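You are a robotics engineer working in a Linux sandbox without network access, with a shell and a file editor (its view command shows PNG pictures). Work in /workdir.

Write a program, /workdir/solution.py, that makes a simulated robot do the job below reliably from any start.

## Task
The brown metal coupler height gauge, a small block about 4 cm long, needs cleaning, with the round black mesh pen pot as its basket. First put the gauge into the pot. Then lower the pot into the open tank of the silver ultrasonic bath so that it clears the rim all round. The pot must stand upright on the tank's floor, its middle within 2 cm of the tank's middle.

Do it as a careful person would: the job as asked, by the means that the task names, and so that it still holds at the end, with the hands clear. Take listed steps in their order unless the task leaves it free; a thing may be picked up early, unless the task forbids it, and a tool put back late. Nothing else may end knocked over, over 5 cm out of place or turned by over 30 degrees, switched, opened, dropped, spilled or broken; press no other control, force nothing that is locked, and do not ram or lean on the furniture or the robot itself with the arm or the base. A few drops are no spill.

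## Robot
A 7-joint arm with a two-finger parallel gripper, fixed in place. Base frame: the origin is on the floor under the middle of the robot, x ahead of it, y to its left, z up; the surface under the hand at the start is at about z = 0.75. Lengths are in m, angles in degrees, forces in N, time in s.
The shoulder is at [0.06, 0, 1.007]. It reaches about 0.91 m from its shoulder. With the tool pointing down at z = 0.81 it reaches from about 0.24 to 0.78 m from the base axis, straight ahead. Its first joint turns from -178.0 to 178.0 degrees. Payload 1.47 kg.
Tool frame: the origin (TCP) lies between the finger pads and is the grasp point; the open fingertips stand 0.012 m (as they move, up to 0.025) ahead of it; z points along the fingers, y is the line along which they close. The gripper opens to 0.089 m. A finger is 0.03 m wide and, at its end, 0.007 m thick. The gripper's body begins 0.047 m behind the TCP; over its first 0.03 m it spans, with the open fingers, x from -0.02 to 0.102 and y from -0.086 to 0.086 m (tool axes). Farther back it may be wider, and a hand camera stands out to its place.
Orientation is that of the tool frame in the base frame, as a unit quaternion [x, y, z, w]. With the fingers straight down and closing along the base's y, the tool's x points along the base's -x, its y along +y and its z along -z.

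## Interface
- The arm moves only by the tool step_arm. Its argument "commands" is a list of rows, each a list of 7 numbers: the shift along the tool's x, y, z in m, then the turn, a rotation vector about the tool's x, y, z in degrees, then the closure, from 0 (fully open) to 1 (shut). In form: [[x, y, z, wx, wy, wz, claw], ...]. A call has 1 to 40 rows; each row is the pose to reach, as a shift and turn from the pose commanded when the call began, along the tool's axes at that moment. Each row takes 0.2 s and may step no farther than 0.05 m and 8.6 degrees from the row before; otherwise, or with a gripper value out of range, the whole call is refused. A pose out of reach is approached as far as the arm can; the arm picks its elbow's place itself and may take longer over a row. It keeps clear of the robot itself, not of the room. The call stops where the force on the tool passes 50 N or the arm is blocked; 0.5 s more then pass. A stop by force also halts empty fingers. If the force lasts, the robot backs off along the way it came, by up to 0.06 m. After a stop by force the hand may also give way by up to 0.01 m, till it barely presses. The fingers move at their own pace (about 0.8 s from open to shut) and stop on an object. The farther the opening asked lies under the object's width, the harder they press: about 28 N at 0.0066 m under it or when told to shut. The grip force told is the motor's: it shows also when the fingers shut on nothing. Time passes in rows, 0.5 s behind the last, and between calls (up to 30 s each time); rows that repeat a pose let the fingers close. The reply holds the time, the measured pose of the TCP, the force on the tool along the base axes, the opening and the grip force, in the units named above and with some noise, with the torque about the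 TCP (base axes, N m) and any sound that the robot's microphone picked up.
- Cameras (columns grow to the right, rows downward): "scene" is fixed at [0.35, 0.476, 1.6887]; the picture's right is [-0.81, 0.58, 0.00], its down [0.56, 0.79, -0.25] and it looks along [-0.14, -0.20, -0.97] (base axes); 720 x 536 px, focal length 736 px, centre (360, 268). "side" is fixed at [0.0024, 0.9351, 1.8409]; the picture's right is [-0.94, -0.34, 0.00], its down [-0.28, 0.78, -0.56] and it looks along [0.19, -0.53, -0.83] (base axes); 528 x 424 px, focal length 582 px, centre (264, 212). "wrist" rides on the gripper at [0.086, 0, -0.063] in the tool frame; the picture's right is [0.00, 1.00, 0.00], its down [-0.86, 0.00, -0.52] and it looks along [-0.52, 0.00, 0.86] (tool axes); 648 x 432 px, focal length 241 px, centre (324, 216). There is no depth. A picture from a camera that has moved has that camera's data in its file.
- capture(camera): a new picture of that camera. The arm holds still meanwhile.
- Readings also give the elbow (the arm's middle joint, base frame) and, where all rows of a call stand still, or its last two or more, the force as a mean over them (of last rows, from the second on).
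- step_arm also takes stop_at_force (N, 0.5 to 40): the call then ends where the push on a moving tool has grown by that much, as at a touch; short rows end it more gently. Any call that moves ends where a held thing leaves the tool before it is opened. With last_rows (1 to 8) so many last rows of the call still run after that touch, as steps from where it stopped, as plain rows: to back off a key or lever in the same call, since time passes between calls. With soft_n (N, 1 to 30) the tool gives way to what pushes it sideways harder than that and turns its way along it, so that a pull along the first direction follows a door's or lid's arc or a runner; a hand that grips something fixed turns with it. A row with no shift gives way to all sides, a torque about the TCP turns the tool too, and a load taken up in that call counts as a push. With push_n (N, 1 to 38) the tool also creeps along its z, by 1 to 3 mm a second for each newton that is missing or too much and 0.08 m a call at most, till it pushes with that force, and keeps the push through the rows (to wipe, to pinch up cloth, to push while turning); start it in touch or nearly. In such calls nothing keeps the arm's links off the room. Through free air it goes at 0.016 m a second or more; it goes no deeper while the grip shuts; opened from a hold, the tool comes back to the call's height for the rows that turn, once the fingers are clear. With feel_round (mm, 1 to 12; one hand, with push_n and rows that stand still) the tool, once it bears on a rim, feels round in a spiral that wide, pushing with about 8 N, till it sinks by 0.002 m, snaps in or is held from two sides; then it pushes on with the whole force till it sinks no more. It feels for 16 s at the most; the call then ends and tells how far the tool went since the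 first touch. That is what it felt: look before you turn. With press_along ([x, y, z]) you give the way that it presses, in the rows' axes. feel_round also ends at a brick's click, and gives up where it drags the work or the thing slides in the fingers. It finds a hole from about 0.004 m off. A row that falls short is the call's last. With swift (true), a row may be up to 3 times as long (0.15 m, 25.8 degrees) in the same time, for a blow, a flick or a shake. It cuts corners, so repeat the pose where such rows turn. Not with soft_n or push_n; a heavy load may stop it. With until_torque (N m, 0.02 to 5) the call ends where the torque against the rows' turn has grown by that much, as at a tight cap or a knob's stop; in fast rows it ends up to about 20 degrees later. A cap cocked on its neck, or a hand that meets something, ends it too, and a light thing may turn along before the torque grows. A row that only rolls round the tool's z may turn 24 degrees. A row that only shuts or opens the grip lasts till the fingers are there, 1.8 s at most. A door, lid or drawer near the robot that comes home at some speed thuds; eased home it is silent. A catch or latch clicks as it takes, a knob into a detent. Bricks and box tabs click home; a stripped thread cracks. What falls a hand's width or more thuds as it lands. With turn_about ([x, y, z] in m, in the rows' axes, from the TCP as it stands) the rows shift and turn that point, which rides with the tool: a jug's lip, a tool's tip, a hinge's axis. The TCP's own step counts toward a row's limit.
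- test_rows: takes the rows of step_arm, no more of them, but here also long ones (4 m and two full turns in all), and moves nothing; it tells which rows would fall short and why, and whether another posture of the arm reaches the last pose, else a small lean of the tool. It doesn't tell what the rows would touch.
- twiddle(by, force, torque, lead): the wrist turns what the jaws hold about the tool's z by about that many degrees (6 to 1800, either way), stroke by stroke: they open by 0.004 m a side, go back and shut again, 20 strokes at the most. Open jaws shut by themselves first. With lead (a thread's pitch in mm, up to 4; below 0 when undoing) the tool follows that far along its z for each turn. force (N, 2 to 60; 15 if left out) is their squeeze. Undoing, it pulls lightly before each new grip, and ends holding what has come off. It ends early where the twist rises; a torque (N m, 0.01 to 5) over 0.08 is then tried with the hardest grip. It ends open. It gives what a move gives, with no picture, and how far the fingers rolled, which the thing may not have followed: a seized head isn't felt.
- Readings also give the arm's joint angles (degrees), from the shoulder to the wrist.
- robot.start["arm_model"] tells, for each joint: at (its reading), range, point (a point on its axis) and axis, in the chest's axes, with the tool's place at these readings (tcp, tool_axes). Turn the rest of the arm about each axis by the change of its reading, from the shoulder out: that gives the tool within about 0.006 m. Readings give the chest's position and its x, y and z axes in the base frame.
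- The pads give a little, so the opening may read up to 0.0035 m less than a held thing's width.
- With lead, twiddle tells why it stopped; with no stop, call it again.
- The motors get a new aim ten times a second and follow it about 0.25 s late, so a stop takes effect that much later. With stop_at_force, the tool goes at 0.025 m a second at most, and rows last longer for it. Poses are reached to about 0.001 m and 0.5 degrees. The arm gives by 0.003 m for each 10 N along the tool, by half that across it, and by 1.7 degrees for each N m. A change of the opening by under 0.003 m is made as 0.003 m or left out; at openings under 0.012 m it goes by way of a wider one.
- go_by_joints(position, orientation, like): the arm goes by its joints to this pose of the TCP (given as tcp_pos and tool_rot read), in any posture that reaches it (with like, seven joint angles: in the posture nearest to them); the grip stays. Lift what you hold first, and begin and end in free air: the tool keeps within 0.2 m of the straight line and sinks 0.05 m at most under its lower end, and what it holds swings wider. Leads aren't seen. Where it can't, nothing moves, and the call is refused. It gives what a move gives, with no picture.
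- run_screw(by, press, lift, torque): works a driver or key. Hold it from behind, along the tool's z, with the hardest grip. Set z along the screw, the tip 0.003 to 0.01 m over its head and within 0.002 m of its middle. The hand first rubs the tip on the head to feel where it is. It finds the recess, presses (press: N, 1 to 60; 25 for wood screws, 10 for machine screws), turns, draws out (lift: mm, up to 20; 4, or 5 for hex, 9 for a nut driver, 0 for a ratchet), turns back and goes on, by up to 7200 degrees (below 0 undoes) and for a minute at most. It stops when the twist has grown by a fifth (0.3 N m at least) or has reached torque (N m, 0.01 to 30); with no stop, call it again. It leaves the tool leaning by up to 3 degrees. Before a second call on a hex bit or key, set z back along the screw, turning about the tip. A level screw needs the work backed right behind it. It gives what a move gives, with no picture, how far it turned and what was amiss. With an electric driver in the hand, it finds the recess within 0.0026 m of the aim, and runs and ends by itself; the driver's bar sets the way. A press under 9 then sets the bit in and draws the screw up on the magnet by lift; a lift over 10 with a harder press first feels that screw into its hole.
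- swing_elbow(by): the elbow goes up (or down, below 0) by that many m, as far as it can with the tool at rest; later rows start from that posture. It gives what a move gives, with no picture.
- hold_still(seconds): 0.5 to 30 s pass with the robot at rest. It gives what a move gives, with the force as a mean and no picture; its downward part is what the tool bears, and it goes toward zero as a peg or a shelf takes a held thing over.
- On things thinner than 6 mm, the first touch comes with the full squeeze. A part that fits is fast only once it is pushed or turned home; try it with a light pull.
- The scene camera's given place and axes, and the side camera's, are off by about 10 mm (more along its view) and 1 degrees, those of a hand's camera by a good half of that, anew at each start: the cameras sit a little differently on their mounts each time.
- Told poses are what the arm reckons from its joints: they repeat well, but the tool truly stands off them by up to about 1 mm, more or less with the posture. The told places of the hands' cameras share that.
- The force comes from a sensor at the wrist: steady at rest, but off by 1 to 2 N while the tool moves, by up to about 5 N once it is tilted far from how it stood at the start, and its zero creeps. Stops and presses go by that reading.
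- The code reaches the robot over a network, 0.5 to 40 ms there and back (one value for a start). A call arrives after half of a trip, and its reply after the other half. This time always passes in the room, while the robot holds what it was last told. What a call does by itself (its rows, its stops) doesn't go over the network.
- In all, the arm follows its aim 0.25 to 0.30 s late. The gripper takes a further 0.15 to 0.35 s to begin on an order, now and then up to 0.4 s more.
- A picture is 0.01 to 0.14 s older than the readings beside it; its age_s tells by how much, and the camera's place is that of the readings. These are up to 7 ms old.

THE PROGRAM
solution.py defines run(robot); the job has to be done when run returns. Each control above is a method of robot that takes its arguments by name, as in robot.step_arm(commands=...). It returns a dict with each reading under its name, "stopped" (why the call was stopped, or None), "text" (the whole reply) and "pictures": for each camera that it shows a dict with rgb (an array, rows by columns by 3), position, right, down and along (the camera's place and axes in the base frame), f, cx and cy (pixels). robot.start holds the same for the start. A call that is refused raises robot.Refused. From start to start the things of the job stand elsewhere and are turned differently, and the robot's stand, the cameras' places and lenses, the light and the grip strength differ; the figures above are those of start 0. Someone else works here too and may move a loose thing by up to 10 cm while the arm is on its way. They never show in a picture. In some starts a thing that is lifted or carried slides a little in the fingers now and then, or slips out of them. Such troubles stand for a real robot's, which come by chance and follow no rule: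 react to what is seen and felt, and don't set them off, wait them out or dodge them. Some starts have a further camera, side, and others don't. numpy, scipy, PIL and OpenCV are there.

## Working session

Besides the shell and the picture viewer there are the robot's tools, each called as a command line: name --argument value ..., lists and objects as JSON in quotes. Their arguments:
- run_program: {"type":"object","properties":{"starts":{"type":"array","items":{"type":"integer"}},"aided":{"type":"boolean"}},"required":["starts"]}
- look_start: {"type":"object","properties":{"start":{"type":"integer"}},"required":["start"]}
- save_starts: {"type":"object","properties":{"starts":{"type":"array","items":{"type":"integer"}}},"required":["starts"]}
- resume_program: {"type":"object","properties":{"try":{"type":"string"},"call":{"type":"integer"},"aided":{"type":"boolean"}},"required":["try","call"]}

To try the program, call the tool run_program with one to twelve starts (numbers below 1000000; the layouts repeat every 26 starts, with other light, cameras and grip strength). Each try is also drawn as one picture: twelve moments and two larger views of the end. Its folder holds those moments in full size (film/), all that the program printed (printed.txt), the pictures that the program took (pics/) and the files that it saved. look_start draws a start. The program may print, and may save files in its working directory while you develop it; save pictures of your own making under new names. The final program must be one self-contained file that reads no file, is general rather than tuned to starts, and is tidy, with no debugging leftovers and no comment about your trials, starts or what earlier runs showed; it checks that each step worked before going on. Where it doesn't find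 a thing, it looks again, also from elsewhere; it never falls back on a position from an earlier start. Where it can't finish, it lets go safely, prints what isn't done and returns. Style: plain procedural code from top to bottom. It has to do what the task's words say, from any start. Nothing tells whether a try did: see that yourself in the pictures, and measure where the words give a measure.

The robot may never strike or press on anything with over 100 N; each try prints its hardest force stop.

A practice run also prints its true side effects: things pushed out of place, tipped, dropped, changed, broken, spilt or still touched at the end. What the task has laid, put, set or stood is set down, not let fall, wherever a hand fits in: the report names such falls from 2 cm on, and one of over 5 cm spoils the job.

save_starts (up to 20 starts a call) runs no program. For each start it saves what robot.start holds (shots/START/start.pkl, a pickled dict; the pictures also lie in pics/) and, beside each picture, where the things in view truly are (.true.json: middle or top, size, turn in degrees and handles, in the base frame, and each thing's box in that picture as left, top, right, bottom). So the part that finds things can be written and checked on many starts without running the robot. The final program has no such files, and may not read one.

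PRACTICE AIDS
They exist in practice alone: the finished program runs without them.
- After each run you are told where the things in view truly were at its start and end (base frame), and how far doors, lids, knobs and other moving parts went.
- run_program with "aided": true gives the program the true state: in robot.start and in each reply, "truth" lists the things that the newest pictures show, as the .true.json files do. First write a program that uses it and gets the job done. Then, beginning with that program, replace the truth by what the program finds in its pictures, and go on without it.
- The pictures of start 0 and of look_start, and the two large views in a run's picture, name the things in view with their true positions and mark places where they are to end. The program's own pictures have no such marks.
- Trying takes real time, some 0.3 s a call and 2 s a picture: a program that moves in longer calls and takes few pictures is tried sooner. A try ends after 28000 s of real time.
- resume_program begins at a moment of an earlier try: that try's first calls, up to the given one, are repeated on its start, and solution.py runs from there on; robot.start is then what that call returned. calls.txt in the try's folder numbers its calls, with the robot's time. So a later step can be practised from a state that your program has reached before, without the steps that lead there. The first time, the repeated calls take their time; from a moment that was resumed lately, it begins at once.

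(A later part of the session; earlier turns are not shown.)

run_program --starts '[9,14,24,26,29,32,33,34,36,37,38,39]' --aided true

```text
start 9: the program ran to its end; ended at 102 s after 47 calls; force stops 0; side effects: none; picture: runs/020_start9/film.png
truly, at the start (base frame, m): brown height gauge middle [0.246, 0.559, 0.756], turned -98.0 degrees; pen pot middle [0.291, 0.475, 0.799], turned 79.0 degrees; bath top [0.447, 0.515, 0.81], turned -90.0 degrees; wheelset middle [0.084, 0.515, 0.768], turned -59.0 degrees; flat wagon middle [0.16, 0.47, 0.772], turned -90.0 degrees; track rubber middle [-0.13, 0.51, 0.76], turned -75.0 degrees; wheelset middle [0.094, 0.574, 0.768], turned -102.0 degrees; wheelset middle [0.086, 0.592, 0.768], turned -86.0 degrees; goods van middle [0.16, 0.62, 0.787], turned -90.0 degrees
truly, at the end (base frame, m): brown height gauge middle [0.43, 0.514, 0.82], turned 21.0 degrees; pen pot middle [0.445, 0.514, 0.859], turned 77.0 degrees; bath top [0.447, 0.515, 0.81], turned -90.0 degrees; ultrasonic bath middle [0.447, 0.515, 0.84], turned -90.0 degrees; ultrasonic bath timer knob middle [0.351, 0.481, 0.782], turned to 0.0 degrees (shut 0.0, open 270.0); ultrasonic bath power button middle [0.357, 0.42, 0.776], slid to -0.0 (shut 0.0, open 0.002); ultrasonic bath plug middle [0.627, 0.64, 0.86], turned -90.0 degrees; wash bottle middle [0.479, 0.705, 0.855], turned 180.0 degrees; ultrasonic bath cord middle [0.589, 0.634, 0.774]; flat wagon middle [0.16, 0.47, 0.772], turned -90.0 degrees; goods van middle [0.16, 0.62, 0.787], turned -90.0 degrees; throttle cord middle [0.425, 0.791, 0.761]
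truly, parts that move: ultrasonic bath timer knob turns from 0 (shut) to 270 (open) degrees: 0 at the start, 0 to 0 on the way, 0 at the end; ultrasonic bath power button slides from 0 (shut) to 2 (open) mm: -0 at the start, -0 to -0 on the way, -0 at the end; throttle power key slides from 0 (shut) to 2 (open) mm: -0 at the start, -0 to -0 on the way, -0 at the end; label printer power button slides from 0 (shut) to 2 (open) mm: -0 at the start, -0 to -0 on the way, -0 at the end; direction slider slides from 0 (shut) to 18 (open) mm: 18 at the start, 18 to 18 on the way, 18 at the end
Done: the gauge is in the pot, and the pot stands in the middle of the tank.

start 14: the program ran to its end; ended at 102 s after 48 calls; force stops 0; side effects: none; picture: runs/020_start14/film.png
truly, at the start (base frame, m): brown height gauge middle [0.265, 0.559, 0.756], turned 114.0 degrees; pen pot middle [0.253, 0.376, 0.799], turned -168.0 degrees; bath top [0.447, 0.465, 0.81], turned -90.0 degrees; track rubber middle [-0.13, 0.46, 0.76], turned -75.0 degrees; wheelset middle [0.084, 0.465, 0.768], turned -59.0 degrees; wheelset middle [0.086, 0.542, 0.768], turned -86.0 degrees; wheelset middle [0.094, 0.524, 0.768], turned -102.0 degrees; open wagon middle [0.01, 0.68, 0.785], turned -90.0 degrees; flat wagon middle [0.16, 0.42, 0.772], turned -90.0 degrees; goods van middle [0.16, 0.57, 0.787], turned -90.0 degrees; direction slider middle [0.101, 0.76, 0.815], slid to 0.018 (shut 0.0, open 0.018)
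truly, at the end (base frame, m): brown height gauge middle [0.443, 0.462, 0.82], turned 41.0 degrees; pen pot middle [0.446, 0.464, 0.859], turned 106.0 degrees; bath top [0.447, 0.465, 0.81], turned -90.0 degrees; ultrasonic bath middle [0.447, 0.465, 0.84], turned -90.0 degrees; ultrasonic bath timer knob middle [0.351, 0.431, 0.782], turned to 0.0 degrees (shut 0.0, open 270.0); ultrasonic bath power button middle [0.357, 0.37, 0.776], slid to -0.0 (shut 0.0, open 0.002); ultrasonic bath plug middle [0.627, 0.59, 0.86], turned -90.0 degrees; wash bottle middle [0.479, 0.655, 0.855], turned 180.0 degrees; ultrasonic bath cord middle [0.589, 0.584, 0.774]; flat wagon middle [0.16, 0.42, 0.772], turned -90.0 degrees; goods van middle [0.16, 0.57, 0.787], turned -90.0 degrees; throttle cord middle [0.425, 0.741, 0.761]
truly, parts that move: direction slider slides from 0 (shut) to 18 (open) mm: 18 at the start, 18 to 18 on the way, 18 at the end; ultrasonic bath timer knob turns from 0 (shut) to 270 (open) degrees: 0 at the start, 0 to 0 on the way, 0 at the end; ultrasonic bath power button slides from 0 (shut) to 2 (open) mm: -0 at the start, -0 to -0 on the way, -0 at the end; label printer power button slides from 0 (shut) to 2 (open) mm: -0 at the start, -0 to -0 on the way, -0 at the end; throttle power key slides from 0 (shut) to 2 (open) mm: -0 at the start, -0 to -0 on the way, -0 at the end; flat wagon axle turns from 0 (shut) to 360 (open) degrees: -0 at the start, -0 to -0 on the way, -0 at the end; open wagon axle turns from 0 (shut) to 360 (open) degrees: -0 at the start, -0 to -0 on the way, -0 at the end
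Done: the gauge is in the pot, and the pot stands in the middle of the tank.

start 24: the program ran to its end; ended at 98 s after 46 calls; force stops 0; side effects: none; picture: runs/020_start24/film.png
truly, at the start (base frame, m): brown height gauge middle [0.344, 0.626, 0.756], turned -30.0 degrees; pen pot middle [0.342, 0.51, 0.799], turned -18.0 degrees; bath top [0.497, 0.515, 0.81], turned -90.0 degrees; flat wagon middle [0.21, 0.47, 0.772], turned -90.0 degrees; wheelset middle [0.134, 0.515, 0.768], turned -59.0 degrees; wheelset middle [0.144, 0.574, 0.768], turned -102.0 degrees; wheelset middle [0.136, 0.592, 0.768], turned -86.0 degrees; goods van middle [0.21, 0.62, 0.787], turned -90.0 degrees; track rubber middle [-0.08, 0.51, 0.76], turned -75.0 degrees; ultrasonic bath timer knob middle [0.401, 0.481, 0.782], turned to 0.0 degrees (shut 0.0, open 270.0)
truly, at the end (base frame, m): brown height gauge middle [0.496, 0.515, 0.82], turned -8.0 degrees; pen pot middle [0.496, 0.515, 0.859], turned -14.0 degrees; bath top [0.497, 0.515, 0.81], turned -90.0 degrees; ultrasonic bath middle [0.497, 0.515, 0.84], turned -90.0 degrees; ultrasonic bath timer knob middle [0.401, 0.481, 0.782], turned to 0.0 degrees (shut 0.0, open 270.0); ultrasonic bath plug middle [0.677, 0.64, 0.86], turned -90.0 degrees; wash bottle middle [0.529, 0.705, 0.855], turned 180.0 degrees; ultrasonic bath cord middle [0.639, 0.634, 0.774]; flat wagon middle [0.21, 0.47, 0.772], turned -90.0 degrees; goods van middle [0.21, 0.62, 0.787], turned -90.0 degrees; throttle cord middle [0.475, 0.791, 0.761]
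truly, parts that move: ultrasonic bath timer knob turns from 0 (shut) to 270 (open) degrees: 0 at the start, 0 to 0 on the way, 0 at the end; ultrasonic bath power button slides from 0 (shut) to 2 (open) mm: -0 at the start, -0 to -0 on the way, -0 at the end; throttle power key slides from 0 (shut) to 2 (open) mm: -0 at the start, -0 to -0 on the way, -0 at the end; direction slider slides from 0 (shut) to 18 (open) mm: 18 at the start, 18 to 18 on the way, 18 at the end; label printer power button slides from 0 (shut) to 2 (open) mm: -0 at the start, -0 to -0 on the way, -0 at the end; speed knob turns from 0 (shut) to 270 (open) degrees: 0 at the start, 0 to 0 on the way, 0 at the end
Done: the gauge is in the pot, and the pot stands in the middle of the tank.

start 26: the program ran to its end; ended at 150 s after 73 calls; force stops 0; side effects: none; picture: runs/020_start26/film.png
truly, at the start (base frame, m): brown height gauge middle [0.241, 0.53, 0.756], turned 62.0 degrees; pen pot middle [0.22, 0.393, 0.799], turned -4.0 degrees; bath top [0.395, 0.358, 0.81], turned -84.0 degrees; ultrasonic bath middle [0.395, 0.358, 0.84], turned -84.0 degrees; ultrasonic bath timer knob middle [0.303, 0.314, 0.782], turned to 0.0 degrees (shut 0.0, open 270.0); ultrasonic bath power button middle [0.316, 0.254, 0.776], slid to -0.0 (shut 0.0, open 0.002); flat wagon middle [0.11, 0.37, 0.772], turned -90.0 degrees; wheelset middle [0.034, 0.415, 0.768], turned -59.0 degrees; goods van middle [0.11, 0.52, 0.787], turned -90.0 degrees; wheelset middle [0.044, 0.474, 0.768], turned -102.0 degrees; wheelset middle [0.036, 0.492, 0.768], turned -86.0 degrees
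truly, at the end (base frame, m): brown height gauge middle [0.392, 0.362, 0.82], turned 109.0 degrees; pen pot middle [0.394, 0.359, 0.859], turned 37.0 degrees; bath top [0.395, 0.358, 0.81], turned -84.0 degrees; ultrasonic bath middle [0.395, 0.358, 0.84], turned -84.0 degrees; ultrasonic bath timer knob middle [0.303, 0.314, 0.782], turned to 0.0 degrees (shut 0.0, open 270.0); ultrasonic bath power button middle [0.316, 0.254, 0.776], slid to -0.0 (shut 0.0, open 0.002); ultrasonic bath plug middle [0.577, 0.54, 0.86], turned -90.0 degrees; ultrasonic bath cord middle [0.525, 0.507, 0.779]; wash bottle middle [0.429, 0.605, 0.855], turned 180.0 degrees; flat wagon middle [0.11, 0.37, 0.772], turned -90.0 degrees; throttle plug middle [0.577, 0.65, 0.86], turned -90.0 degrees; goods van middle [0.11, 0.52, 0.787], turned -90.0 degrees
truly, parts that move: ultrasonic bath timer knob turns from 0 (shut) to 270 (open) degrees: 0 at the start, 0 to 0 on the way, 0 at the end; ultrasonic bath power button slides from 0 (shut) to 2 (open) mm: -0 at the start, -0 to -0 on the way, -0 at the end; label printer power button slides from 0 (shut) to 2 (open) mm: -0 at the start, -0 to -0 on the way, -0 at the end; throttle power key slides from 0 (shut) to 2 (open) mm: -0 at the start, -0 to -0 on the way, -0 at the end; direction slider slides from 0 (shut) to 18 (open) mm: 18 at the start, 18 to 18 on the way, 18 at the end; open wagon axle turns from 0 (shut) to 360 (open) degrees: -0 at the start, -0 to -0 on the way, -0 at the end; goods van axle turns from 0 (shut) to 360 (open) degrees: -0 at the start, -0 to -0 on the way, -0 at the end; goods van axle turns from 0 (shut) to 360 (open) degrees: -0 at the start, -0 to -0 on the way, -0 at the end
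slip at [0.241, 0.53, 0.894, -117.381, -5.349, -10.641] ['put_gauge_in_pot']
Done: the gauge is in the pot, and the pot stands in the middle of the tank.

start 29: the program ran to its end; ended at 97 s after 46 calls; force stops 0; side effects: none; picture: runs/020_start29/film.png
truly, at the start (base frame, m): brown height gauge middle [0.318, 0.625, 0.756], turned -78.0 degrees; pen pot middle [0.319, 0.437, 0.799], turned -141.0 degrees; bath top [0.497, 0.515, 0.81], turned -90.0 degrees; flat wagon middle [0.21, 0.47, 0.772], turned -90.0 degrees; ultrasonic bath power button middle [0.407, 0.421, 0.776], slid to -0.0 (shut 0.0, open 0.002)
truly, at the end (base frame, m): brown height gauge middle [0.497, 0.522, 0.82], turned -90.0 degrees; pen pot middle [0.496, 0.515, 0.859], turned -131.0 degrees; bath top [0.497, 0.515, 0.81], turned -90.0 degrees; ultrasonic bath middle [0.497, 0.515, 0.84], turned -90.0 degrees; ultrasonic bath timer knob middle [0.401, 0.481, 0.782], turned to 0.0 degrees (shut 0.0, open 270.0); ultrasonic bath power button middle [0.407, 0.421, 0.776], slid to -0.0 (shut 0.0, open 0.002); ultrasonic bath plug middle [0.677, 0.64, 0.86], turned -90.0 degrees; wash bottle middle [0.529, 0.705, 0.855], turned 180.0 degrees; ultrasonic bath cord middle [0.639, 0.634, 0.774]; throttle plug middle [0.677, 0.75, 0.86], turned -90.0 degrees; flat wagon middle [0.21, 0.47, 0.772], turned -90.0 degrees; goods van middle [0.21, 0.62, 0.787], turned -90.0 degrees; throttle cord middle [0.474, 0.791, 0.761]
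truly, parts that move: ultrasonic bath power button slides from 0 (shut) to 2 (open) mm: -0 at the start, -0 to -0 on the way, -0 at the end; ultrasonic bath timer knob turns from 0 (shut) to 270 (open) degrees: 0 at the start, 0 to 0 on the way, 0 at the end; throttle power key slides from 0 (shut) to 2 (open) mm: -0 at the start, -0 to -0 on the way, -0 at the end; direction slider slides from 0 (shut) to 18 (open) mm: 18 at the start, 18 to 18 on the way, 18 at the end; label printer power button slides from 0 (shut) to 2 (open) mm: -0 at the start, -0 to -0 on the way, -0 at the end
Done: the gauge is in the pot, and the pot stands in the middle of the tank.

start 32: the program ran to its end; ended at 99 s after 48 calls; force stops 0; side effects: none; picture: runs/020_start32/film.png
truly, at the start (base frame, m): brown height gauge middle [0.302, 0.494, 0.756], turned 138.0 degrees; pen pot middle [0.32, 0.383, 0.799], turned 124.0 degrees; bath top [0.522, 0.453, 0.81], turned -92.0 degrees; wheelset middle [0.134, 0.465, 0.768], turned -59.0 degrees; wheelset middle [0.144, 0.524, 0.768], turned -102.0 degrees; wheelset middle [0.136, 0.542, 0.768], turned -86.0 degrees; track rubber middle [-0.08, 0.46, 0.76], turned -75.0 degrees; goods van middle [0.21, 0.57, 0.787], turned -90.0 degrees; flat wagon middle [0.21, 0.42, 0.772], turned -90.0 degrees; open wagon middle [0.06, 0.68, 0.785], turned -90.0 degrees
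truly, at the end (base frame, m): brown height gauge middle [0.521, 0.457, 0.82], turned 160.0 degrees; pen pot middle [0.519, 0.455, 0.859], turned 154.0 degrees; bath top [0.522, 0.453, 0.81], turned -92.0 degrees; ultrasonic bath middle [0.522, 0.453, 0.84], turned -92.0 degrees; ultrasonic bath timer knob middle [0.424, 0.424, 0.782], turned to 0.0 degrees (shut 0.0, open 270.0); ultrasonic bath power button middle [0.428, 0.363, 0.776], slid to -0.0 (shut 0.0, open 0.002); ultrasonic bath plug middle [0.677, 0.59, 0.86], turned -90.0 degrees; ultrasonic bath cord middle [0.653, 0.581, 0.774]; wash bottle middle [0.529, 0.655, 0.855], turned 180.0 degrees; throttle plug middle [0.677, 0.7, 0.86], turned -90.0 degrees; flat wagon middle [0.21, 0.42, 0.772], turned -90.0 degrees; goods van middle [0.21, 0.57, 0.787], turned -90.0 degrees; throttle cord middle [0.475, 0.741, 0.761]
truly, parts that move: ultrasonic bath timer knob turns from 0 (shut) to 270 (open) degrees: 0 at the start, 0 to 0 on the way, 0 at the end; ultrasonic bath power button slides from 0 (shut) to 2 (open) mm: -0 at the start, -0 to -0 on the way, -0 at the end; throttle power key slides from 0 (shut) to 2 (open) mm: -0 at the start, -0 to -0 on the way, -0 at the end; direction slider slides from 0 (shut) to 18 (open) mm: 18 at the start, 18 to 18 on the way, 18 at the end; label printer power button slides from 0 (shut) to 2 (open) mm: -0 at the start, -0 to -0 on the way, -0 at the end
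Done: the gauge is in the pot, and the pot stands in the middle of the tank.

start 33: the program ran to its end; ended at 107 s after 49 calls; force stops 0; side effects: none; picture: runs/020_start33/film.png
truly, at the start (base frame, m): brown height gauge middle [0.258, 0.547, 0.756], turned -61.0 degrees; pen pot middle [0.291, 0.345, 0.799], turned 153.0 degrees; bath top [0.447, 0.415, 0.81], turned -90.0 degrees; wheelset middle [0.084, 0.415, 0.768], turned -59.0 degrees; flat wagon middle [0.16, 0.37, 0.772], turned -90.0 degrees; wheelset middle [0.094, 0.474, 0.768], turned -102.0 degrees; wheelset middle [0.086, 0.492, 0.768], turned -86.0 degrees; goods van middle [0.16, 0.52, 0.787], turned -90.0 degrees; track rubber middle [-0.13, 0.41, 0.76], turned -75.0 degrees; open wagon middle [0.01, 0.63, 0.785], turned -90.0 degrees
truly, at the end (base frame, m): brown height gauge middle [0.448, 0.416, 0.82], turned -129.0 degrees; pen pot middle [0.444, 0.415, 0.859], turned -174.0 degrees; bath top [0.447, 0.415, 0.81], turned -90.0 degrees; ultrasonic bath middle [0.447, 0.415, 0.84], turned -90.0 degrees; ultrasonic bath plug middle [0.627, 0.54, 0.86], turned -90.0 degrees; wash bottle middle [0.479, 0.605, 0.855], turned 180.0 degrees; ultrasonic bath cord middle [0.589, 0.534, 0.774]; flat wagon middle [0.16, 0.37, 0.772], turned -90.0 degrees; goods van middle [0.16, 0.52, 0.787], turned -90.0 degrees; throttle cord middle [0.424, 0.691, 0.761]
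truly, parts that move: ultrasonic bath timer knob turns from 0 (shut) to 270 (open) degrees: 0 at the start, 0 to 0 on the way, 0 at the end; throttle power key slides from 0 (shut) to 2 (open) mm: -0 at the start, -0 to -0 on the way, -0 at the end; direction slider slides from 0 (shut) to 18 (open) mm: 18 at the start, 18 to 18 on the way, 18 at the end; label printer power button slides from 0 (shut) to 2 (open) mm: -0 at the start, -0 to -0 on the way, -0 at the end; ultrasonic bath power button slides from 0 (shut) to 2 (open) mm: -0 at the start, -0 to -0 on the way, -0 at the end; speed knob turns from 0 (shut) to 270 (open) degrees: 0 at the start, 0 to 0 on the way, 0 at the end; goods van axle turns from 0 (shut) to 360 (open) degrees: -0 at the start, -0 to -0 on the way, -0 at the end; open wagon axle turns from 0 (shut) to 360 (open) degrees: -0 at the start, -0 to -0 on the way, -0 at the end
Done: the gauge is in the pot, and the pot stands in the middle of the tank.

start 34: the program ran to its end; ended at 212 s after 102 calls; force stops 0; side effects: none; picture: runs/020_start34/film.png
truly, at the start (base frame, m): brown height gauge middle [0.3, 0.672, 0.756], turned 115.0 degrees; pen pot middle [0.288, 0.405, 0.799], turned -142.0 degrees; bath top [0.447, 0.465, 0.81], turned -90.0 degrees; ultrasonic bath power button middle [0.357, 0.37, 0.776], slid to -0.0 (shut 0.0, open 0.002); ultrasonic bath middle [0.447, 0.465, 0.84], turned -90.0 degrees
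truly, at the end (base frame, m): brown height gauge middle [0.451, 0.467, 0.82], turned -170.0 degrees; pen pot middle [0.447, 0.465, 0.859], turned -135.0 degrees; bath top [0.447, 0.465, 0.81], turned -90.0 degrees; ultrasonic bath middle [0.447, 0.465, 0.84], turned -90.0 degrees; ultrasonic bath timer knob middle [0.351, 0.431, 0.782], turned to 0.0 degrees (shut 0.0, open 270.0); ultrasonic bath power button middle [0.357, 0.37, 0.776], slid to -0.0 (shut 0.0, open 0.002); ultrasonic bath plug middle [0.627, 0.59, 0.86], turned -90.0 degrees; wash bottle middle [0.479, 0.655, 0.855], turned 180.0 degrees; ultrasonic bath cord middle [0.589, 0.584, 0.774]; throttle plug middle [0.627, 0.7, 0.86], turned -90.0 degrees; flat wagon middle [0.16, 0.42, 0.772], turned -90.0 degrees; goods van middle [0.16, 0.57, 0.787], turned -90.0 degrees; throttle cord middle [0.425, 0.741, 0.761]
truly, parts that move: ultrasonic bath power button slides from 0 (shut) to 2 (open) mm: -0 at the start, -0 to -0 on the way, -0 at the end; ultrasonic bath timer knob turns from 0 (shut) to 270 (open) degrees: 0 at the start, 0 to 0 on the way, 0 at the end; label printer power button slides from 0 (shut) to 2 (open) mm: -0 at the start, -0 to -0 on the way, -0 at the end; throttle power key slides from 0 (shut) to 2 (open) mm: -0 at the start, -0 to -0 on the way, -0 at the end; direction slider slides from 0 (shut) to 18 (open) mm: 18 at the start, 18 to 18 on the way, 18 at the end; goods van axle turns from 0 (shut) to 360 (open) degrees: -0 at the start, -0 to -0 on the way, -0 at the end; goods van axle turns from 0 (shut) to 360 (open) degrees: -0 at the start, -0 to -0 on the way, -0 at the end; flat wagon axle turns from 0 (shut) to 360 (open) degrees: -0 at the start, -0 to -0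 on the way, -0 at the end
slip at [0.301, 0.669, 0.858, -62.93, 0.044, 0.511] ['put_gauge_in_pot']
slip at [0.288, 0.405, 0.914, 0.229, 0.114, 0.115] ['lower_pot_into_tank']
Done: the gauge is in the pot, and the pot stands in the middle of the tank.

start 36: the program ran to its end; ended at 102 s after 48 calls; force stops 0; side effects: none; picture: runs/020_start36/film.png
truly, at the start (base frame, m): brown height gauge middle [0.366, 0.595, 0.756], turned 10.0 degrees; pen pot middle [0.244, 0.298, 0.799], turned -99.0 degrees; bath top [0.453, 0.385, 0.81], turned -112.0 degrees; flat wagon middle [0.16, 0.37, 0.772], turned -90.0 degrees; ultrasonic bath power button middle [0.334, 0.33, 0.776], slid to -0.0 (shut 0.0, open 0.002); ultrasonic bath timer knob middle [0.351, 0.389, 0.782], turned to 0.0 degrees (shut 0.0, open 270.0); ultrasonic bath middle [0.453, 0.385, 0.84], turned -112.0 degrees; wheelset middle [0.084, 0.415, 0.768], turned -59.0 degrees; goods van middle [0.16, 0.52, 0.787], turned -90.0 degrees; wheelset middle [0.094, 0.474, 0.768], turned -102.0 degrees
truly, at the end (base frame, m): brown height gauge middle [0.436, 0.38, 0.82], turned 87.0 degrees; pen pot middle [0.453, 0.384, 0.859], turned -80.0 degrees; bath top [0.453, 0.385, 0.81], turned -112.0 degrees; ultrasonic bath middle [0.453, 0.385, 0.84], turned -112.0 degrees; ultrasonic bath timer knob middle [0.351, 0.389, 0.782], turned to 0.0 degrees (shut 0.0, open 270.0); ultrasonic bath power button middle [0.334, 0.33, 0.776], slid to -0.0 (shut 0.0, open 0.002); ultrasonic bath plug middle [0.627, 0.54, 0.86], turned -90.0 degrees; ultrasonic bath cord middle [0.605, 0.494, 0.778]; wash bottle middle [0.479, 0.605, 0.855], turned 180.0 degrees; throttle plug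 middle [0.627, 0.65, 0.86], turned -90.0 degrees; flat wagon middle [0.16, 0.37, 0.772], turned -90.0 degrees; goods van middle [0.16, 0.52, 0.787], turned -90.0 degrees; throttle cord middle [0.425, 0.691, 0.761]
truly, parts that move: ultrasonic bath power button slides from 0 (shut) to 2 (open) mm: -0 at the start, -0 to -0 on the way, -0 at the end; ultrasonic bath timer knob turns from 0 (shut) to 270 (open) degrees: 0 at the start, 0 to 0 on the way, 0 at the end; throttle power key slides from 0 (shut) to 2 (open) mm: -0 at the start, -0 to -0 on the way, -0 at the end; direction slider slides from 0 (shut) to 18 (open) mm: 18 at the start, 18 to 18 on the way, 18 at the end; label printer power button slides from 0 (shut) to 2 (open) mm: -0 at the start, -0 to -0 on the way, -0 at the end; speed knob turns from 0 (shut) to 270 (open) degrees: 0 at the start, 0 to 0 on the way, 0 at the end
Done: the gauge is in the pot, and the pot stands in the middle of the tank.

start 37: the program ran to its end; ended at 317 s after 153 calls; force stops 0; side effects: none; picture: runs/020_start37/film.png
truly, at the start (base frame, m): brown height gauge middle [0.242, 0.633, 0.756], turned -4.0 degrees; pen pot middle [0.254, 0.555, 0.799], turned -164.0 degrees; bath top [0.472, 0.405, 0.81], turned -102.0 degrees; wheelset middle [0.084, 0.465, 0.768], turned -59.0 degrees; wheelset middle [0.094, 0.524, 0.768], turned -102.0 degrees; wheelset middle [0.086, 0.542, 0.768], turned -86.0 degrees; flat wagon middle [0.16, 0.42, 0.772], turned -90.0 degrees; goods van middle [0.16, 0.57, 0.787], turned -90.0 degrees; track rubber middle [-0.13, 0.46, 0.76], turned -75.0 degrees; open wagon middle [0.01, 0.68, 0.785], turned -90.0 degrees; direction slider middle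 [0.101, 0.76, 0.815], slid to 0.018 (shut 0.0, open 0.018); throttle power key middle [0.141, 0.77, 0.81], slid to -0.0 (shut 0.0, open 0.002)
truly, at the end (base frame, m): brown height gauge middle [0.471, 0.408, 0.82], turned 166.0 degrees; pen pot middle [0.473, 0.405, 0.859], turned -79.0 degrees; bath top [0.472, 0.405, 0.81], turned -102.0 degrees; ultrasonic bath middle [0.472, 0.405, 0.84], turned -102.0 degrees; ultrasonic bath timer knob middle [0.371, 0.393, 0.782], turned to 0.0 degrees (shut 0.0, open 270.0); ultrasonic bath plug middle [0.627, 0.59, 0.86], turned -90.0 degrees; ultrasonic bath cord middle [0.607, 0.539, 0.779]; wash bottle middle [0.479, 0.655, 0.855], turned 180.0 degrees; throttle plug middle [0.627, 0.7, 0.86], turned -90.0 degrees; flat wagon middle [0.16, 0.42, 0.772], turned -90.0 degrees
truly, parts that move: direction slider slides from 0 (shut) to 18 (open) mm: 18 at the start, 18 to 18 on the way, 18 at the end; throttle power key slides from 0 (shut) to 2 (open) mm: -0 at the start, -0 to -0 on the way, -0 at the end; ultrasonic bath timer knob turns from 0 (shut) to 270 (open) degrees: 0 at the start, 0 to 0 on the way, 0 at the end; ultrasonic bath power button slides from 0 (shut) to 2 (open) mm: -0 at the start, -0 to -0 on the way, -0 at the end; label printer power button slides from 0 (shut) to 2 (open) mm: -0 at the start, -0 to -0 on the way, -0 at the end; speed knob turns from 0 (shut) to 270 (open) degrees: 0 at the start, 0 to 0 on the way, 0 at the end; open wagon axle turns from 0 (shut) to 360 (open) degrees: -0 at the start, -0 to -0 on the way, -0 at the end; flat wagon axle turns from 0 (shut) to 360 (open) degrees: -0 at the start, -0 to -0 on the way, -0 at the end
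slip at [0.24, 0.635, 0.87, -91.785, 0.001, -5.109] ['put_gauge_in_pot']
slip at [0.236, 0.633, 0.86, -94.393, -0.794, -10.116] ['put_gauge_in_pot']
slip at [0.242, 0.635, 0.872, -91.703, -0.067, -4.538] ['put_gauge_in_pot']
Done: the gauge is in the pot, and the pot stands in the middle of the tank.

start 38: the program ran to its end; ended at 105 s after 48 calls; force stops 0; side effects: none; picture: runs/020_start38/film.png
truly, at the start (base frame, m): brown height gauge middle [0.398, 0.669, 0.756], turned 148.0 degrees; pen pot middle [0.34, 0.396, 0.799], turned 169.0 degrees; bath top [0.497, 0.465, 0.81], turned -90.0 degrees; ultrasonic bath middle [0.497, 0.465, 0.84], turned -90.0 degrees; ultrasonic bath timer knob middle [0.401, 0.431, 0.782], turned to 0.0 degrees (shut 0.0, open 270.0); flat wagon middle [0.21, 0.42, 0.772], turned -90.0 degrees
truly, at the end (base frame, m): brown height gauge middle [0.485, 0.464, 0.82], turned -172.0 degrees; pen pot middle [0.496, 0.463, 0.859], turned 169.0 degrees; bath top [0.497, 0.465, 0.81], turned -90.0 degrees; ultrasonic bath middle [0.497, 0.465, 0.84], turned -90.0 degrees; ultrasonic bath timer knob middle [0.401, 0.431, 0.782], turned to 0.0 degrees (shut 0.0, open 270.0); ultrasonic bath plug middle [0.677, 0.59, 0.86], turned -90.0 degrees; wash bottle middle [0.529, 0.655, 0.855], turned 180.0 degrees; ultrasonic bath cord middle [0.639, 0.584, 0.774]; throttle plug middle [0.677, 0.7, 0.86], turned -90.0 degrees; flat wagon middle [0.21, 0.42, 0.772], turned -90.0 degrees; goods van middle [0.21, 0.57, 0.787], turned -90.0 degrees; throttle cord middle [0.475, 0.741, 0.761]
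truly, parts that move: ultrasonic bath timer knob turns from 0 (shut) to 270 (open) degrees: 0 at the start, 0 to 0 on the way, 0 at the end; throttle power key slides from 0 (shut) to 2 (open) mm: -0 at the start, -0 to -0 on the way, -0 at the end; direction slider slides from 0 (shut) to 18 (open) mm: 18 at the start, 18 to 18 on the way, 18 at the end; label printer power button slides from 0 (shut) to 2 (open) mm: -0 at the start, -0 to -0 on the way, -0 at the end; speed knob turns from 0 (shut) to 270 (open) degrees: 0 at the start, 0 to 0 on the way, 0 at the end; ultrasonic bath power button slides from 0 (shut) to 2 (open) mm: -0 at the start, -0 to -0 on the way, -0 at the end
Done: the gauge is in the pot, and the pot stands in the middle of the tank.

start 39: the program ran to its end; ended at 250 s after 120 calls; force stops 0; side effects: none; picture: runs/020_start39/film.png
truly, at the start (base frame, m): brown height gauge middle [0.248, 0.553, 0.756], turned -109.0 degrees; pen pot middle [0.255, 0.371, 0.799], turned -7.0 degrees; bath top [0.447, 0.465, 0.81], turned -90.0 degrees; flat wagon middle [0.16, 0.42, 0.772], turned -90.0 degrees; wheelset middle [0.084, 0.465, 0.768], turned -59.0 degrees; goods van middle [0.16, 0.57, 0.787], turned -90.0 degrees; wheelset middle [0.094, 0.524, 0.768], turned -102.0 degrees; wheelset middle [0.086, 0.542, 0.768], turned -86.0 degrees; ultrasonic bath timer knob middle [0.351, 0.431, 0.782], turned to 0.0 degrees (shut 0.0, open 270.0); ultrasonic bath power button middle [0.357, 0.371, 0.776], slid to -0.0 (shut 0.0, open 0.002); ultrasonic bath middle [0.447, 0.465, 0.84], turned -90.0 degrees; open wagon middle [0.01, 0.68, 0.785], turned -90.0 degrees; track rubber middle [-0.13, 0.46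, 0.76], turned -75.0 degrees
truly, at the end (base frame, m): brown height gauge middle [0.439, 0.46, 0.82], turned 8.0 degrees; pen pot middle [0.447, 0.466, 0.859], turned 106.0 degrees; bath top [0.447, 0.465, 0.81], turned -90.0 degrees; ultrasonic bath middle [0.447, 0.465, 0.84], turned -90.0 degrees; ultrasonic bath timer knob middle [0.351, 0.431, 0.782], turned to 0.0 degrees (shut 0.0, open 270.0); ultrasonic bath power button middle [0.357, 0.371, 0.776], slid to -0.0 (shut 0.0, open 0.002); ultrasonic bath plug middle [0.627, 0.59, 0.86], turned -90.0 degrees; wash bottle middle [0.479, 0.655, 0.855], turned 180.0 degrees; ultrasonic bath cord middle [0.589, 0.584, 0.774]; flat wagon middle [0.16, 0.42, 0.772], turned -90.0 degrees; goods van middle [0.16, 0.57, 0.787], turned -90.0 degrees; throttle cord middle [0.424, 0.741, 0.761]
truly, parts that move: ultrasonic bath timer knob turns from 0 (shut) to 270 (open) degrees: 0 at the start, 0 to 0 on the way, 0 at the end; ultrasonic bath power button slides from 0 (shut) to 2 (open) mm: -0 at the start, -0 to -0 on the way, -0 at the end; label printer power button slides from 0 (shut) to 2 (open) mm: -0 at the start, -0 to -0 on the way, -0 at the end; throttle power key slides from 0 (shut) to 2 (open) mm: -0 at the start, -0 to -0 on the way, -0 at the end; direction slider slides from 0 (shut) to 18 (open) mm: 18 at the start, 18 to 18 on the way, 18 at the end; open wagon axle turns from 0 (shut) to 360 (open) degrees: -0 at the start, -0 to -0 on the way, -0 at the end
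slip at [0.257, 0.371, 0.909, -59.746, -0.057, -0.099] ['lower_pot_into_tank']
slip at [0.258, 0.37, 0.919, -130.458, 0.216, 0.352] ['lower_pot_into_tank']
slip at [0.256, 0.354, 0.923, -130.098, 0.0, 0.0] ['lower_pot_into_tank']
Done: the gauge is in the pot, and the pot stands in the middle of the tank.
```

```bash
cd /workdir && for r in runs/020_*; do echo $r; grep -E "grip True|STOP.*left|SHORT|THUD" $r/trace.txt | sed -e 's/stopped in row/row/; s/the commanded pose is now the measured one//' | cut -c1-150; done
```

```text
runs/020_start14
      grip True | t50 [0.265, 0.557, 0.779, -245.25, -0.166, 0.378] 0.0108 F 9.8 j [59, 12, -10, 141] 
      grip True | t76 [0.254, 0.376, 0.835, -260.183, -0.074, -0.088] 0.0799 F 9.0 j [48, 15, -1, 144] 
runs/020_start24
      grip True | t49 [0.341, 0.627, 0.781, -28.629, 5.101, -2.721] 0.0108 F 12.4 j [64, 6, -12, -78] 
      grip True | t80 [0.343, 0.51, 0.835, -0.115, 6.881, 0.337] 0.078 F 12.1 j [55, 9, -14, -108] 
runs/020_start26
      grip True | t47 [0.24, 0.53, 0.782, -117.381, -5.349, -10.641] 0.0105 F 12.0 j [69, 2, 1, 8] 
   STOP row 7: the held thing left the tool;  [0.241, 0.53, 0.894, -117.381, -5.349, -10.641] [-0.2, -0.8, -0.4]
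      grip True | t102 [0.238, 0.532, 0.781, -116.026, -2.578, -5.395] 0.0105 F 11.9 j [58, 15, -10, 14] 
      grip True | t131 [0.218, 0.394, 0.835, -33.826, -0.033, -0.11] 0.08 F 11.9 j [62, 6, -1, -78] 
runs/020_start29
      grip True | t48 [0.316, 0.628, 0.78, -76.926, -0.161, -0.018] 0.0109 F 9.3 j [65, 5, -5, -33] 
      grip True | t76 [0.319, 0.437, 0.835, -10.098, 0.104, -0.124] 0.0787 F 11.7 j [56, 4, -2, -109] 
runs/020_start32
      grip True | t52 [0.305, 0.496, 0.78, -45.795, 0.106, -0.045] 0.0106 F 11.8 j [55, 9, -7, -66] 
      grip True | t78 [0.321, 0.383, 0.835, -32.52, -0.046, 0.252] 0.0794 F 12.0 j [49, 6, -1, -91] 
runs/020_start33
      grip True | t50 [0.254, 0.549, 0.78, -240.925, 0.099, -0.058] 0.0108 F 9.1 j [58, 14, -12, 139] 
      grip True | t88 [0.292, 0.344, 0.835, -29.855, 6.237, -3.325] 0.08 F 9.2 j [18, 40, -13, -81] 
runs/020_start34
      grip True | t51 [0.302, 0.669, 0.78, -62.93, 0.174, -0.375] 0.0109 F 8.8 j [63, 19, -19, -40] 
   STOP row 5: the held thing left the tool;  [0.301, 0.669, 0.858, -62.93, 0.044, 0.511] [0.1, 0.1, 0.0]
      grip True | t108 [0.3, 0.658, 0.78, -20.036, 0.0, 0.0] 0.0109 F 8.6 j [56, 29, -28, -79] 
      grip True | t140 [0.288, 0.405, 0.835, 0.115, 0.0, -0.229] 0.0792 F 11.2 j [22, 40, -13, -110] 
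   STOP row 5: the held thing left the tool;  [0.288, 0.405, 0.914, 0.229, 0.114, 0.115] [0.0, 0.3, 0.0]
      grip True | t192 [0.285, 0.405, 0.835, -0.229, -0.229, 0.0] 0.0773 F 10.9 j [88, -28, 8, -125] 
runs/020_start36
      grip True | t51 [0.361, 0.592, 0.783, 13.049, 11.719, 2.612] 0.0104 F 14.8 j [72, -9, -5, -123] 
      grip True | t82 [0.244, 0.298, 0.836, -41.112, 0.067, -0.148] 0.08 F 14.4 j [61, -3, -1, -80] 
runs/020_start37
      grip True | t50 [0.24, 0.635, 0.776, -91.785, 0.164, -5.112] 0.0357 F 9.8 j [62, 23, -22, -3] 
   STOP row 6: the held thing left the tool;  [0.24, 0.635, 0.87, -91.785, 0.001, -5.109] [-0.1, 0.1, 0.0]
      grip True | t107 [0.237, 0.633, 0.778, -94.393, -0.794, -10.116] 0.0357 F 9.9 j [64, 23, -22, -2] 
   STOP row 6: the held thing left the tool;  [0.236, 0.633, 0.86, -94.393, -0.794, -10.116] [0.4, 0.4, -0.1]
      grip True | t163 [0.242, 0.635, 0.776, -91.703, -0.07, -4.7] 0.0357 F 8.7 j [60, 24, -23, -3] 
   STOP row 6: the held thing left the tool;  [0.242, 0.635, 0.872, -91.703, -0.067, -4.538] [0.2, -0.1, 0.3]
      grip True | t271 [0.236, 0.636, 0.779, -102.465, -2.257, -9.463] 0.0103 F 12.0 j [66, 19, -17, 4] 
      grip True | t296 [0.253, 0.556, 0.835, -101.929, 0.055, -0.25] 0.0802 F 9.3 j [52, 23, -16, 3] 
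runs/020_start38
      grip True | t50 [0.395, 0.664, 0.784, -29.475, 15.839, 2.844] 0.0099 F 12.4 j [63, 8, -24, -73] 
      grip True | t85 [0.339, 0.395, 0.835, 0.115, 0.0, -0.115] 0.0783 F 12.1 j [38, 18, -6, -121] 
runs/020_start39
      grip True | t47 [0.249, 0.556, 0.78, -109.284, 0.066, -0.093] 0.0107 F 14.7 j [83, -14, 11, -7] 
      grip True | t75 [0.257, 0.372, 0.835, -59.746, 0.0, 0.0] 0.0792 F 14.9 j [90, -28, 2, -60] 
   STOP row 5: the held thing left the tool;  [0.257, 0.371, 0.909, -59.746, -0.057, -0.099] [0.6, 0.3, 0.2]
      grip True | t126 [0.258, 0.37, 0.835, -130.458, -0.048, 0.104] 0.08 F 14.8 j [57, 5, 0, 12] 
   STOP row 5: the held thing left the tool;  [0.258, 0.37, 0.919, -130.458, 0.216, 0.352] [0.5, 0.5, 0.4]
      grip True | t176 [0.256, 0.354, 0.835, -130.098, -0.111, -0.304] 0.0796 F 15.1 j [82, -21, 0, 11] 
   STOP row 5: the held thing left the tool;  [0.256, 0.354, 0.923, -130.098, 0.0, 0.0] [0.3, 0.2, 0.0]
      grip True | t229 [0.264, 0.334, 0.835, -120.411, -0.057, 0.099] 0.0783 F 17.1 j [61, -2, 0, -1] 
runs/020_start9
      grip True | t49 [0.245, 0.561, 0.781, -97.553, -0.46, -5.739] 0.0109 F 9.5 j [57, 19, -16, 0] 
      grip True | t83 [0.29, 0.474, 0.835, 0.0, 0.229, 0.115] 0.0784 F 12.5 j [30, 37, -20, -102] 
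```

```bash
cd /workdir && grep -E "truth|grip True|STOP|lower_pot|put_gauge|pot_grip" runs/020_start39/trace.txt | cut -c1-140 | tail -42
```

```text
      truth g [0.248, 0.553, 0.756] -109.0 0 p [0.255, 0.371, 0.799] 0
      truth g [0.248, 0.553, 0.756] -109.0 0 p [0.255, 0.371, 0.799] 0
      truth g [0.248, 0.553, 0.756] -109.0 0 p [0.255, 0.371, 0.799] 0
      grip True | t47 [0.249, 0.556, 0.78, -109.284, 0.066, -0.093] 0.0107 F 14.7 j [83, -14, 11, -7] 
      truth g [0.256, 0.368, 0.865] -110.0 1 p [0.255, 0.371, 0.799] 0
put_gauge_in_pot None | t59 [0.256, 0.372, 0.904, -109.95, -0.357, 0.31] 0.0176 F 0.0 j [77, -15, -1, -7] 
      truth g [0.256, 0.374, 0.76] -104.0 0 p [0.255, 0.371, 0.799] 0
    pot_grip ([0.257, 0.371, 0.835, -60.0, 0.0, 0.0],0.024) | t62 [0.238, 0.306, 0.944, -104.919, 4.107, 14.462] 0.0176 F 0.1 j [78, -20, -1
      truth g [0.256, 0.374, 0.76] -104.0 0 p [0.255, 0.371, 0.799] 0
      grip True | t75 [0.257, 0.372, 0.835, -59.746, 0.0, 0.0] 0.0792 F 14.9 j [90, -28, 2, -60] 
   STOP stopped in row 5: the held thing left the tool; the commanded pose is now the measured one [0.257, 0.371, 0.909, -59.746, -0.057, -0
lower_pot_into_tank None | t78 [0.257, 0.372, 0.909, -59.746, -0.114, -0.199] 0.0 F 22.7 j [89, -26, -3, -56] 
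      truth g [0.258, 0.374, 0.76] -110.0 0 p [0.257, 0.371, 0.799] 0
    pot_grip ([0.26, 0.372, 0.835, -130.5, 0.0, 0.0],0.017) | t112 [0.195, 0.353, 0.944, -165.047, 14.415, 4.094] 0.034 F 0.1 j [57, 18, -8,
      truth g [0.258, 0.374, 0.76] -110.0 0 p [0.257, 0.371, 0.799] 0
      grip True | t126 [0.258, 0.37, 0.835, -130.458, -0.048, 0.104] 0.08 F 14.8 j [57, 5, 0, 12] 
   STOP stopped in row 5: the held thing left the tool; the commanded pose is now the measured one [0.258, 0.37, 0.919, -130.458, 0.216, 0.3
lower_pot_into_tank None | t129 [0.258, 0.371, 0.918, -130.458, 0.112, 0.304] 0.0 F 22.7 j [56, 6, 1, 12] 
      truth g [0.257, 0.361, 0.76] -112.0 0 p [0.256, 0.355, 0.799] 0
    pot_grip ([0.258, 0.356, 0.835, -130.0, 0.0, 0.0],0.020) | t163 [0.193, 0.339, 0.944, -165.047, 14.445, 3.866] 0.034 F 0.0 j [80, -4, -1
      truth g [0.257, 0.361, 0.76] -112.0 0 p [0.256, 0.355, 0.799] 0
      grip True | t176 [0.256, 0.354, 0.835, -130.098, -0.111, -0.304] 0.0796 F 15.1 j [82, -21, 0, 11] 
   STOP stopped in row 5: the held thing left the tool; the commanded pose is now the measured one [0.256, 0.354, 0.923, -130.098, 0.0, 0.0]
lower_pot_into_tank None | t179 [0.256, 0.354, 0.923, -130.098, 0.0, 0.0] 0.0 F 22.7 j [86, -24, -5, 15] 
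      truth g [0.262, 0.344, 0.76] -117.0 0 p [0.263, 0.333, 0.799] 0
    pot_grip ([0.265, 0.333, 0.835, -120.25, 0.0, 0.0],0.025) | t215 [0.199, 0.318, 0.945, -165.277, 14.584, 3.739] 0.034 F 0.0 j [58, 15, -
      truth g [0.262, 0.344, 0.76] -117.0 0 p [0.263, 0.333, 0.799] 0
      grip True | t229 [0.264, 0.334, 0.835, -120.411, -0.057, 0.099] 0.0783 F 17.1 j [61, -2, 0, -1] 
      truth g [0.438, 0.46, 0.974] 6.0 0 p [0.446, 0.465, 1.013] 0
   STOP stopped in row 8: the force on the tool changed by as much as was asked; the commanded pose now lies [0.448, 0.466, 0.902, 0.229, 0.
lower_pot_into_tank None | t245 [0.448, 0.465, 0.955, 0.229, 0.0, 0.0] 0.0888 F 0.0 j [55, -7, 3, -132] 
      truth g [0.439, 0.46, 0.82] 8.0 0 p [0.447, 0.466, 0.859] 0
```

```bash
cd /workdir && grep -vE "find_b|find_pot|travel True|look_into" runs/020_start37/trace.txt | sed -e 's/| t\([0-9]*\) .*/t\1/' | cut -c1-130 | head -90
```

```text
  find_gauge [0.24, 0.634, -1.5] t21
locate True t21
      truth g [0.242, 0.633, 0.756] -4.0 0 p [0.254, 0.555, 0.799] 0
pot_holds_gauge False t33
  narrow_grip ([0.238, 0.639, 0.784, -197.5, 14.16, -14.95],0.005) t33
  fetching_grip ([0.24, 0.635, 0.776, -91.5, -0.131, -4.998],0.014) t33
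      truth g [0.242, 0.633, 0.756] -4.0 0 p [0.254, 0.555, 0.799] 0
    gauge_is_still_there True t40
    lower_to True t45
      truth g [0.242, 0.633, 0.756] -4.0 0 p [0.254, 0.555, 0.799] 0
    gauge_is_still_there True t45
      lower_to True t48
      grip True t50
    close_on True t50
  take_gauge True t50
  free_spot [0.246, 0.377, 0.776, -91.5, -0.131, -4.998] t50
   STOP stopped in row 6: the held thing left the tool; the commanded pose is now the measured one [0.24, 0.635, 0.87, -91.785, 0.
      travel False t52
    set_down True t54
  put_down None t54
put_gauge_in_pot None t54
      truth g [0.24, 0.632, 0.756] -1.0 0 p [0.254, 0.555, 0.799] 0
pot_holds_gauge False t57
  find_gauge [0.237, 0.632, -4.5] t80
locate True t80
  narrow_grip ([0.235, 0.637, 0.784, -200.5, 13.358, -15.67],0.005) t80
  fetching_grip ([0.237, 0.633, 0.777, -94.5, -0.785, -9.969],0.017) t80
      truth g [0.24, 0.632, 0.756] -1.0 0 p [0.254, 0.555, 0.799] 0
    gauge_is_still_there True t97
    lower_to True t101
      truth g [0.24, 0.632, 0.756] -1.0 0 p [0.254, 0.555, 0.799] 0
    gauge_is_still_there True t101
      lower_to True t104
      grip True t107
    close_on True t107
  take_gauge True t107
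  free_spot [0.258, 0.353, 0.777, -94.5, -0.785, -9.969] t107
   STOP stopped in row 6: the held thing left the tool; the commanded pose is now the measured one [0.236, 0.633, 0.86, -94.393, -
      travel False t109
    set_down True t111
  put_down None t111
put_gauge_in_pot None t111
      truth g [0.245, 0.633, 0.756] -4.0 0 p [0.254, 0.555, 0.799] 0
pot_holds_gauge False t114
  find_gauge [0.243, 0.635, -1.5] t137
locate True t137
  narrow_grip ([0.241, 0.639, 0.784, -197.5, 14.16, -14.95],0.003) t137
  fetching_grip ([0.243, 0.635, 0.776, -91.5, -0.131, -4.998],0.014) t137
      truth g [0.245, 0.633, 0.756] -4.0 0 p [0.254, 0.555, 0.799] 0
    gauge_is_still_there True t153
    lower_to True t158
      truth g [0.245, 0.633, 0.756] -4.0 0 p [0.254, 0.555, 0.799] 0
    gauge_is_still_there True t158
      lower_to True t161
      grip True t163
    close_on True t163
  take_gauge True t163
  free_spot [0.258, 0.353, 0.776, -91.5, -0.131, -4.998] t163
   STOP stopped in row 6: the held thing left the tool; the commanded pose is now the measured one [0.242, 0.635, 0.872, -91.703, 
      travel False t165
    set_down True t167
  put_down None t167
put_gauge_in_pot None t167
      truth g [0.238, 0.634, 0.756] 16.0 0 p [0.254, 0.555, 0.799] 0
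pot_holds_gauge False t170
  find_gauge [0.236, 0.634, 17.5] t192
locate True t192
  narrow_grip ([0.233, 0.638, 0.784, -178.5, 18.256, -9.525],-0.005) t192
  fetching_grip ([0.236, 0.635, 0.776, -72.5, 1.504, -4.769],0.015) t192
      truth g [0.238, 0.634, 0.756] 16.0 0 p [0.254, 0.555, 0.799] 0
    gauge_is_still_there True t209
    lower_to True t213
      truth g [0.238, 0.634, 0.756] 16.0 0 p [0.254, 0.555, 0.799] 0
    gauge_is_still_there True t213
   STOP stopped in row 12: the force on the tool changed by as much as was asked; the commanded pose now lie [0.236, 0.635, 0.784,
      lower_to False t218
    close_on False t218
  take_gauge False t218
put_gauge_in_pot None t218
      truth g [0.238, 0.634, 0.756] 16.0 0 p [0.254, 0.555, 0.799] 0
pot_holds_gauge False t221
  find_gauge [0.236, 0.633, 17.5] t244
locate True t244
  narrow_grip ([0.232, 0.637, 0.784, -178.5, 18.256, -9.525],-0.006) t244
  fetching_grip ([0.236, 0.634, 0.777, -102.5, -2.164, -9.763],0.013) t244
      truth g [0.238, 0.634, 0.756] 16.0 0 p [0.254, 0.555, 0.799] 0
    gauge_is_still_there True t260
    lower_to True t265
      truth g [0.238, 0.634, 0.756] 16.0 0 p [0.254, 0.555, 0.799] 0
    gauge_is_still_there True t265
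```

resume_program --try "013_start34" --call 64 --aided true

```text
start 34: the program ran to its end; ended at 355 s after 86 calls; force stops 0; side effects: none; picture: runs/021_start34/film.png
truly, at the start (base frame, m): brown height gauge middle [0.3, 0.672, 0.756], turned 115.0 degrees; pen pot middle [0.288, 0.405, 0.799], turned -142.0 degrees; bath top [0.447, 0.465, 0.81], turned -90.0 degrees; ultrasonic bath power button middle [0.357, 0.37, 0.776], slid to -0.0 (shut 0.0, open 0.002); ultrasonic bath middle [0.447, 0.465, 0.84], turned -90.0 degrees
truly, at the end (base frame, m): brown height gauge middle [0.441, 0.449, 0.82], turned -82.0 degrees; pen pot middle [0.446, 0.465, 0.859], turned -123.0 degrees; bath top [0.447, 0.465, 0.81], turned -90.0 degrees; ultrasonic bath middle [0.447, 0.465, 0.84], turned -90.0 degrees; ultrasonic bath timer knob middle [0.351, 0.431, 0.782], turned to 0.0 degrees (shut 0.0, open 270.0); ultrasonic bath power button middle [0.357, 0.37, 0.776], slid to -0.0 (shut 0.0, open 0.002); ultrasonic bath plug middle [0.627, 0.59, 0.86], turned -90.0 degrees; wash bottle middle [0.479, 0.655, 0.855], turned 180.0 degrees; ultrasonic bath cord middle [0.589, 0.584, 0.774]; throttle plug middle [0.627, 0.7, 0.86], turned -90.0 degrees; flat wagon middle [0.16, 0.42, 0.772], turned -90.0 degrees; goods van middle [0.16, 0.57, 0.787], turned -90.0 degrees; throttle cord middle [0.425, 0.741, 0.761]
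truly, parts that move: ultrasonic bath power button slides from 0 (shut) to 2 (open) mm: -0 at the start, -0 to -0 on the way, -0 at the end; ultrasonic bath timer knob turns from 0 (shut) to 270 (open) degrees: 0 at the start, 0 to 0 on the way, 0 at the end; label printer power button slides from 0 (shut) to 2 (open) mm: -0 at the start, -0 to -0 on the way, -0 at the end; throttle power key slides from 0 (shut) to 2 (open) mm: -0 at the start, -0 to -0 on the way, -0 at the end; direction slider slides from 0 (shut) to 18 (open) mm: 18 at the start, 18 to 18 on the way, 18 at the end
Done: the gauge is in the pot, and the pot stands in the middle of the tank.
```

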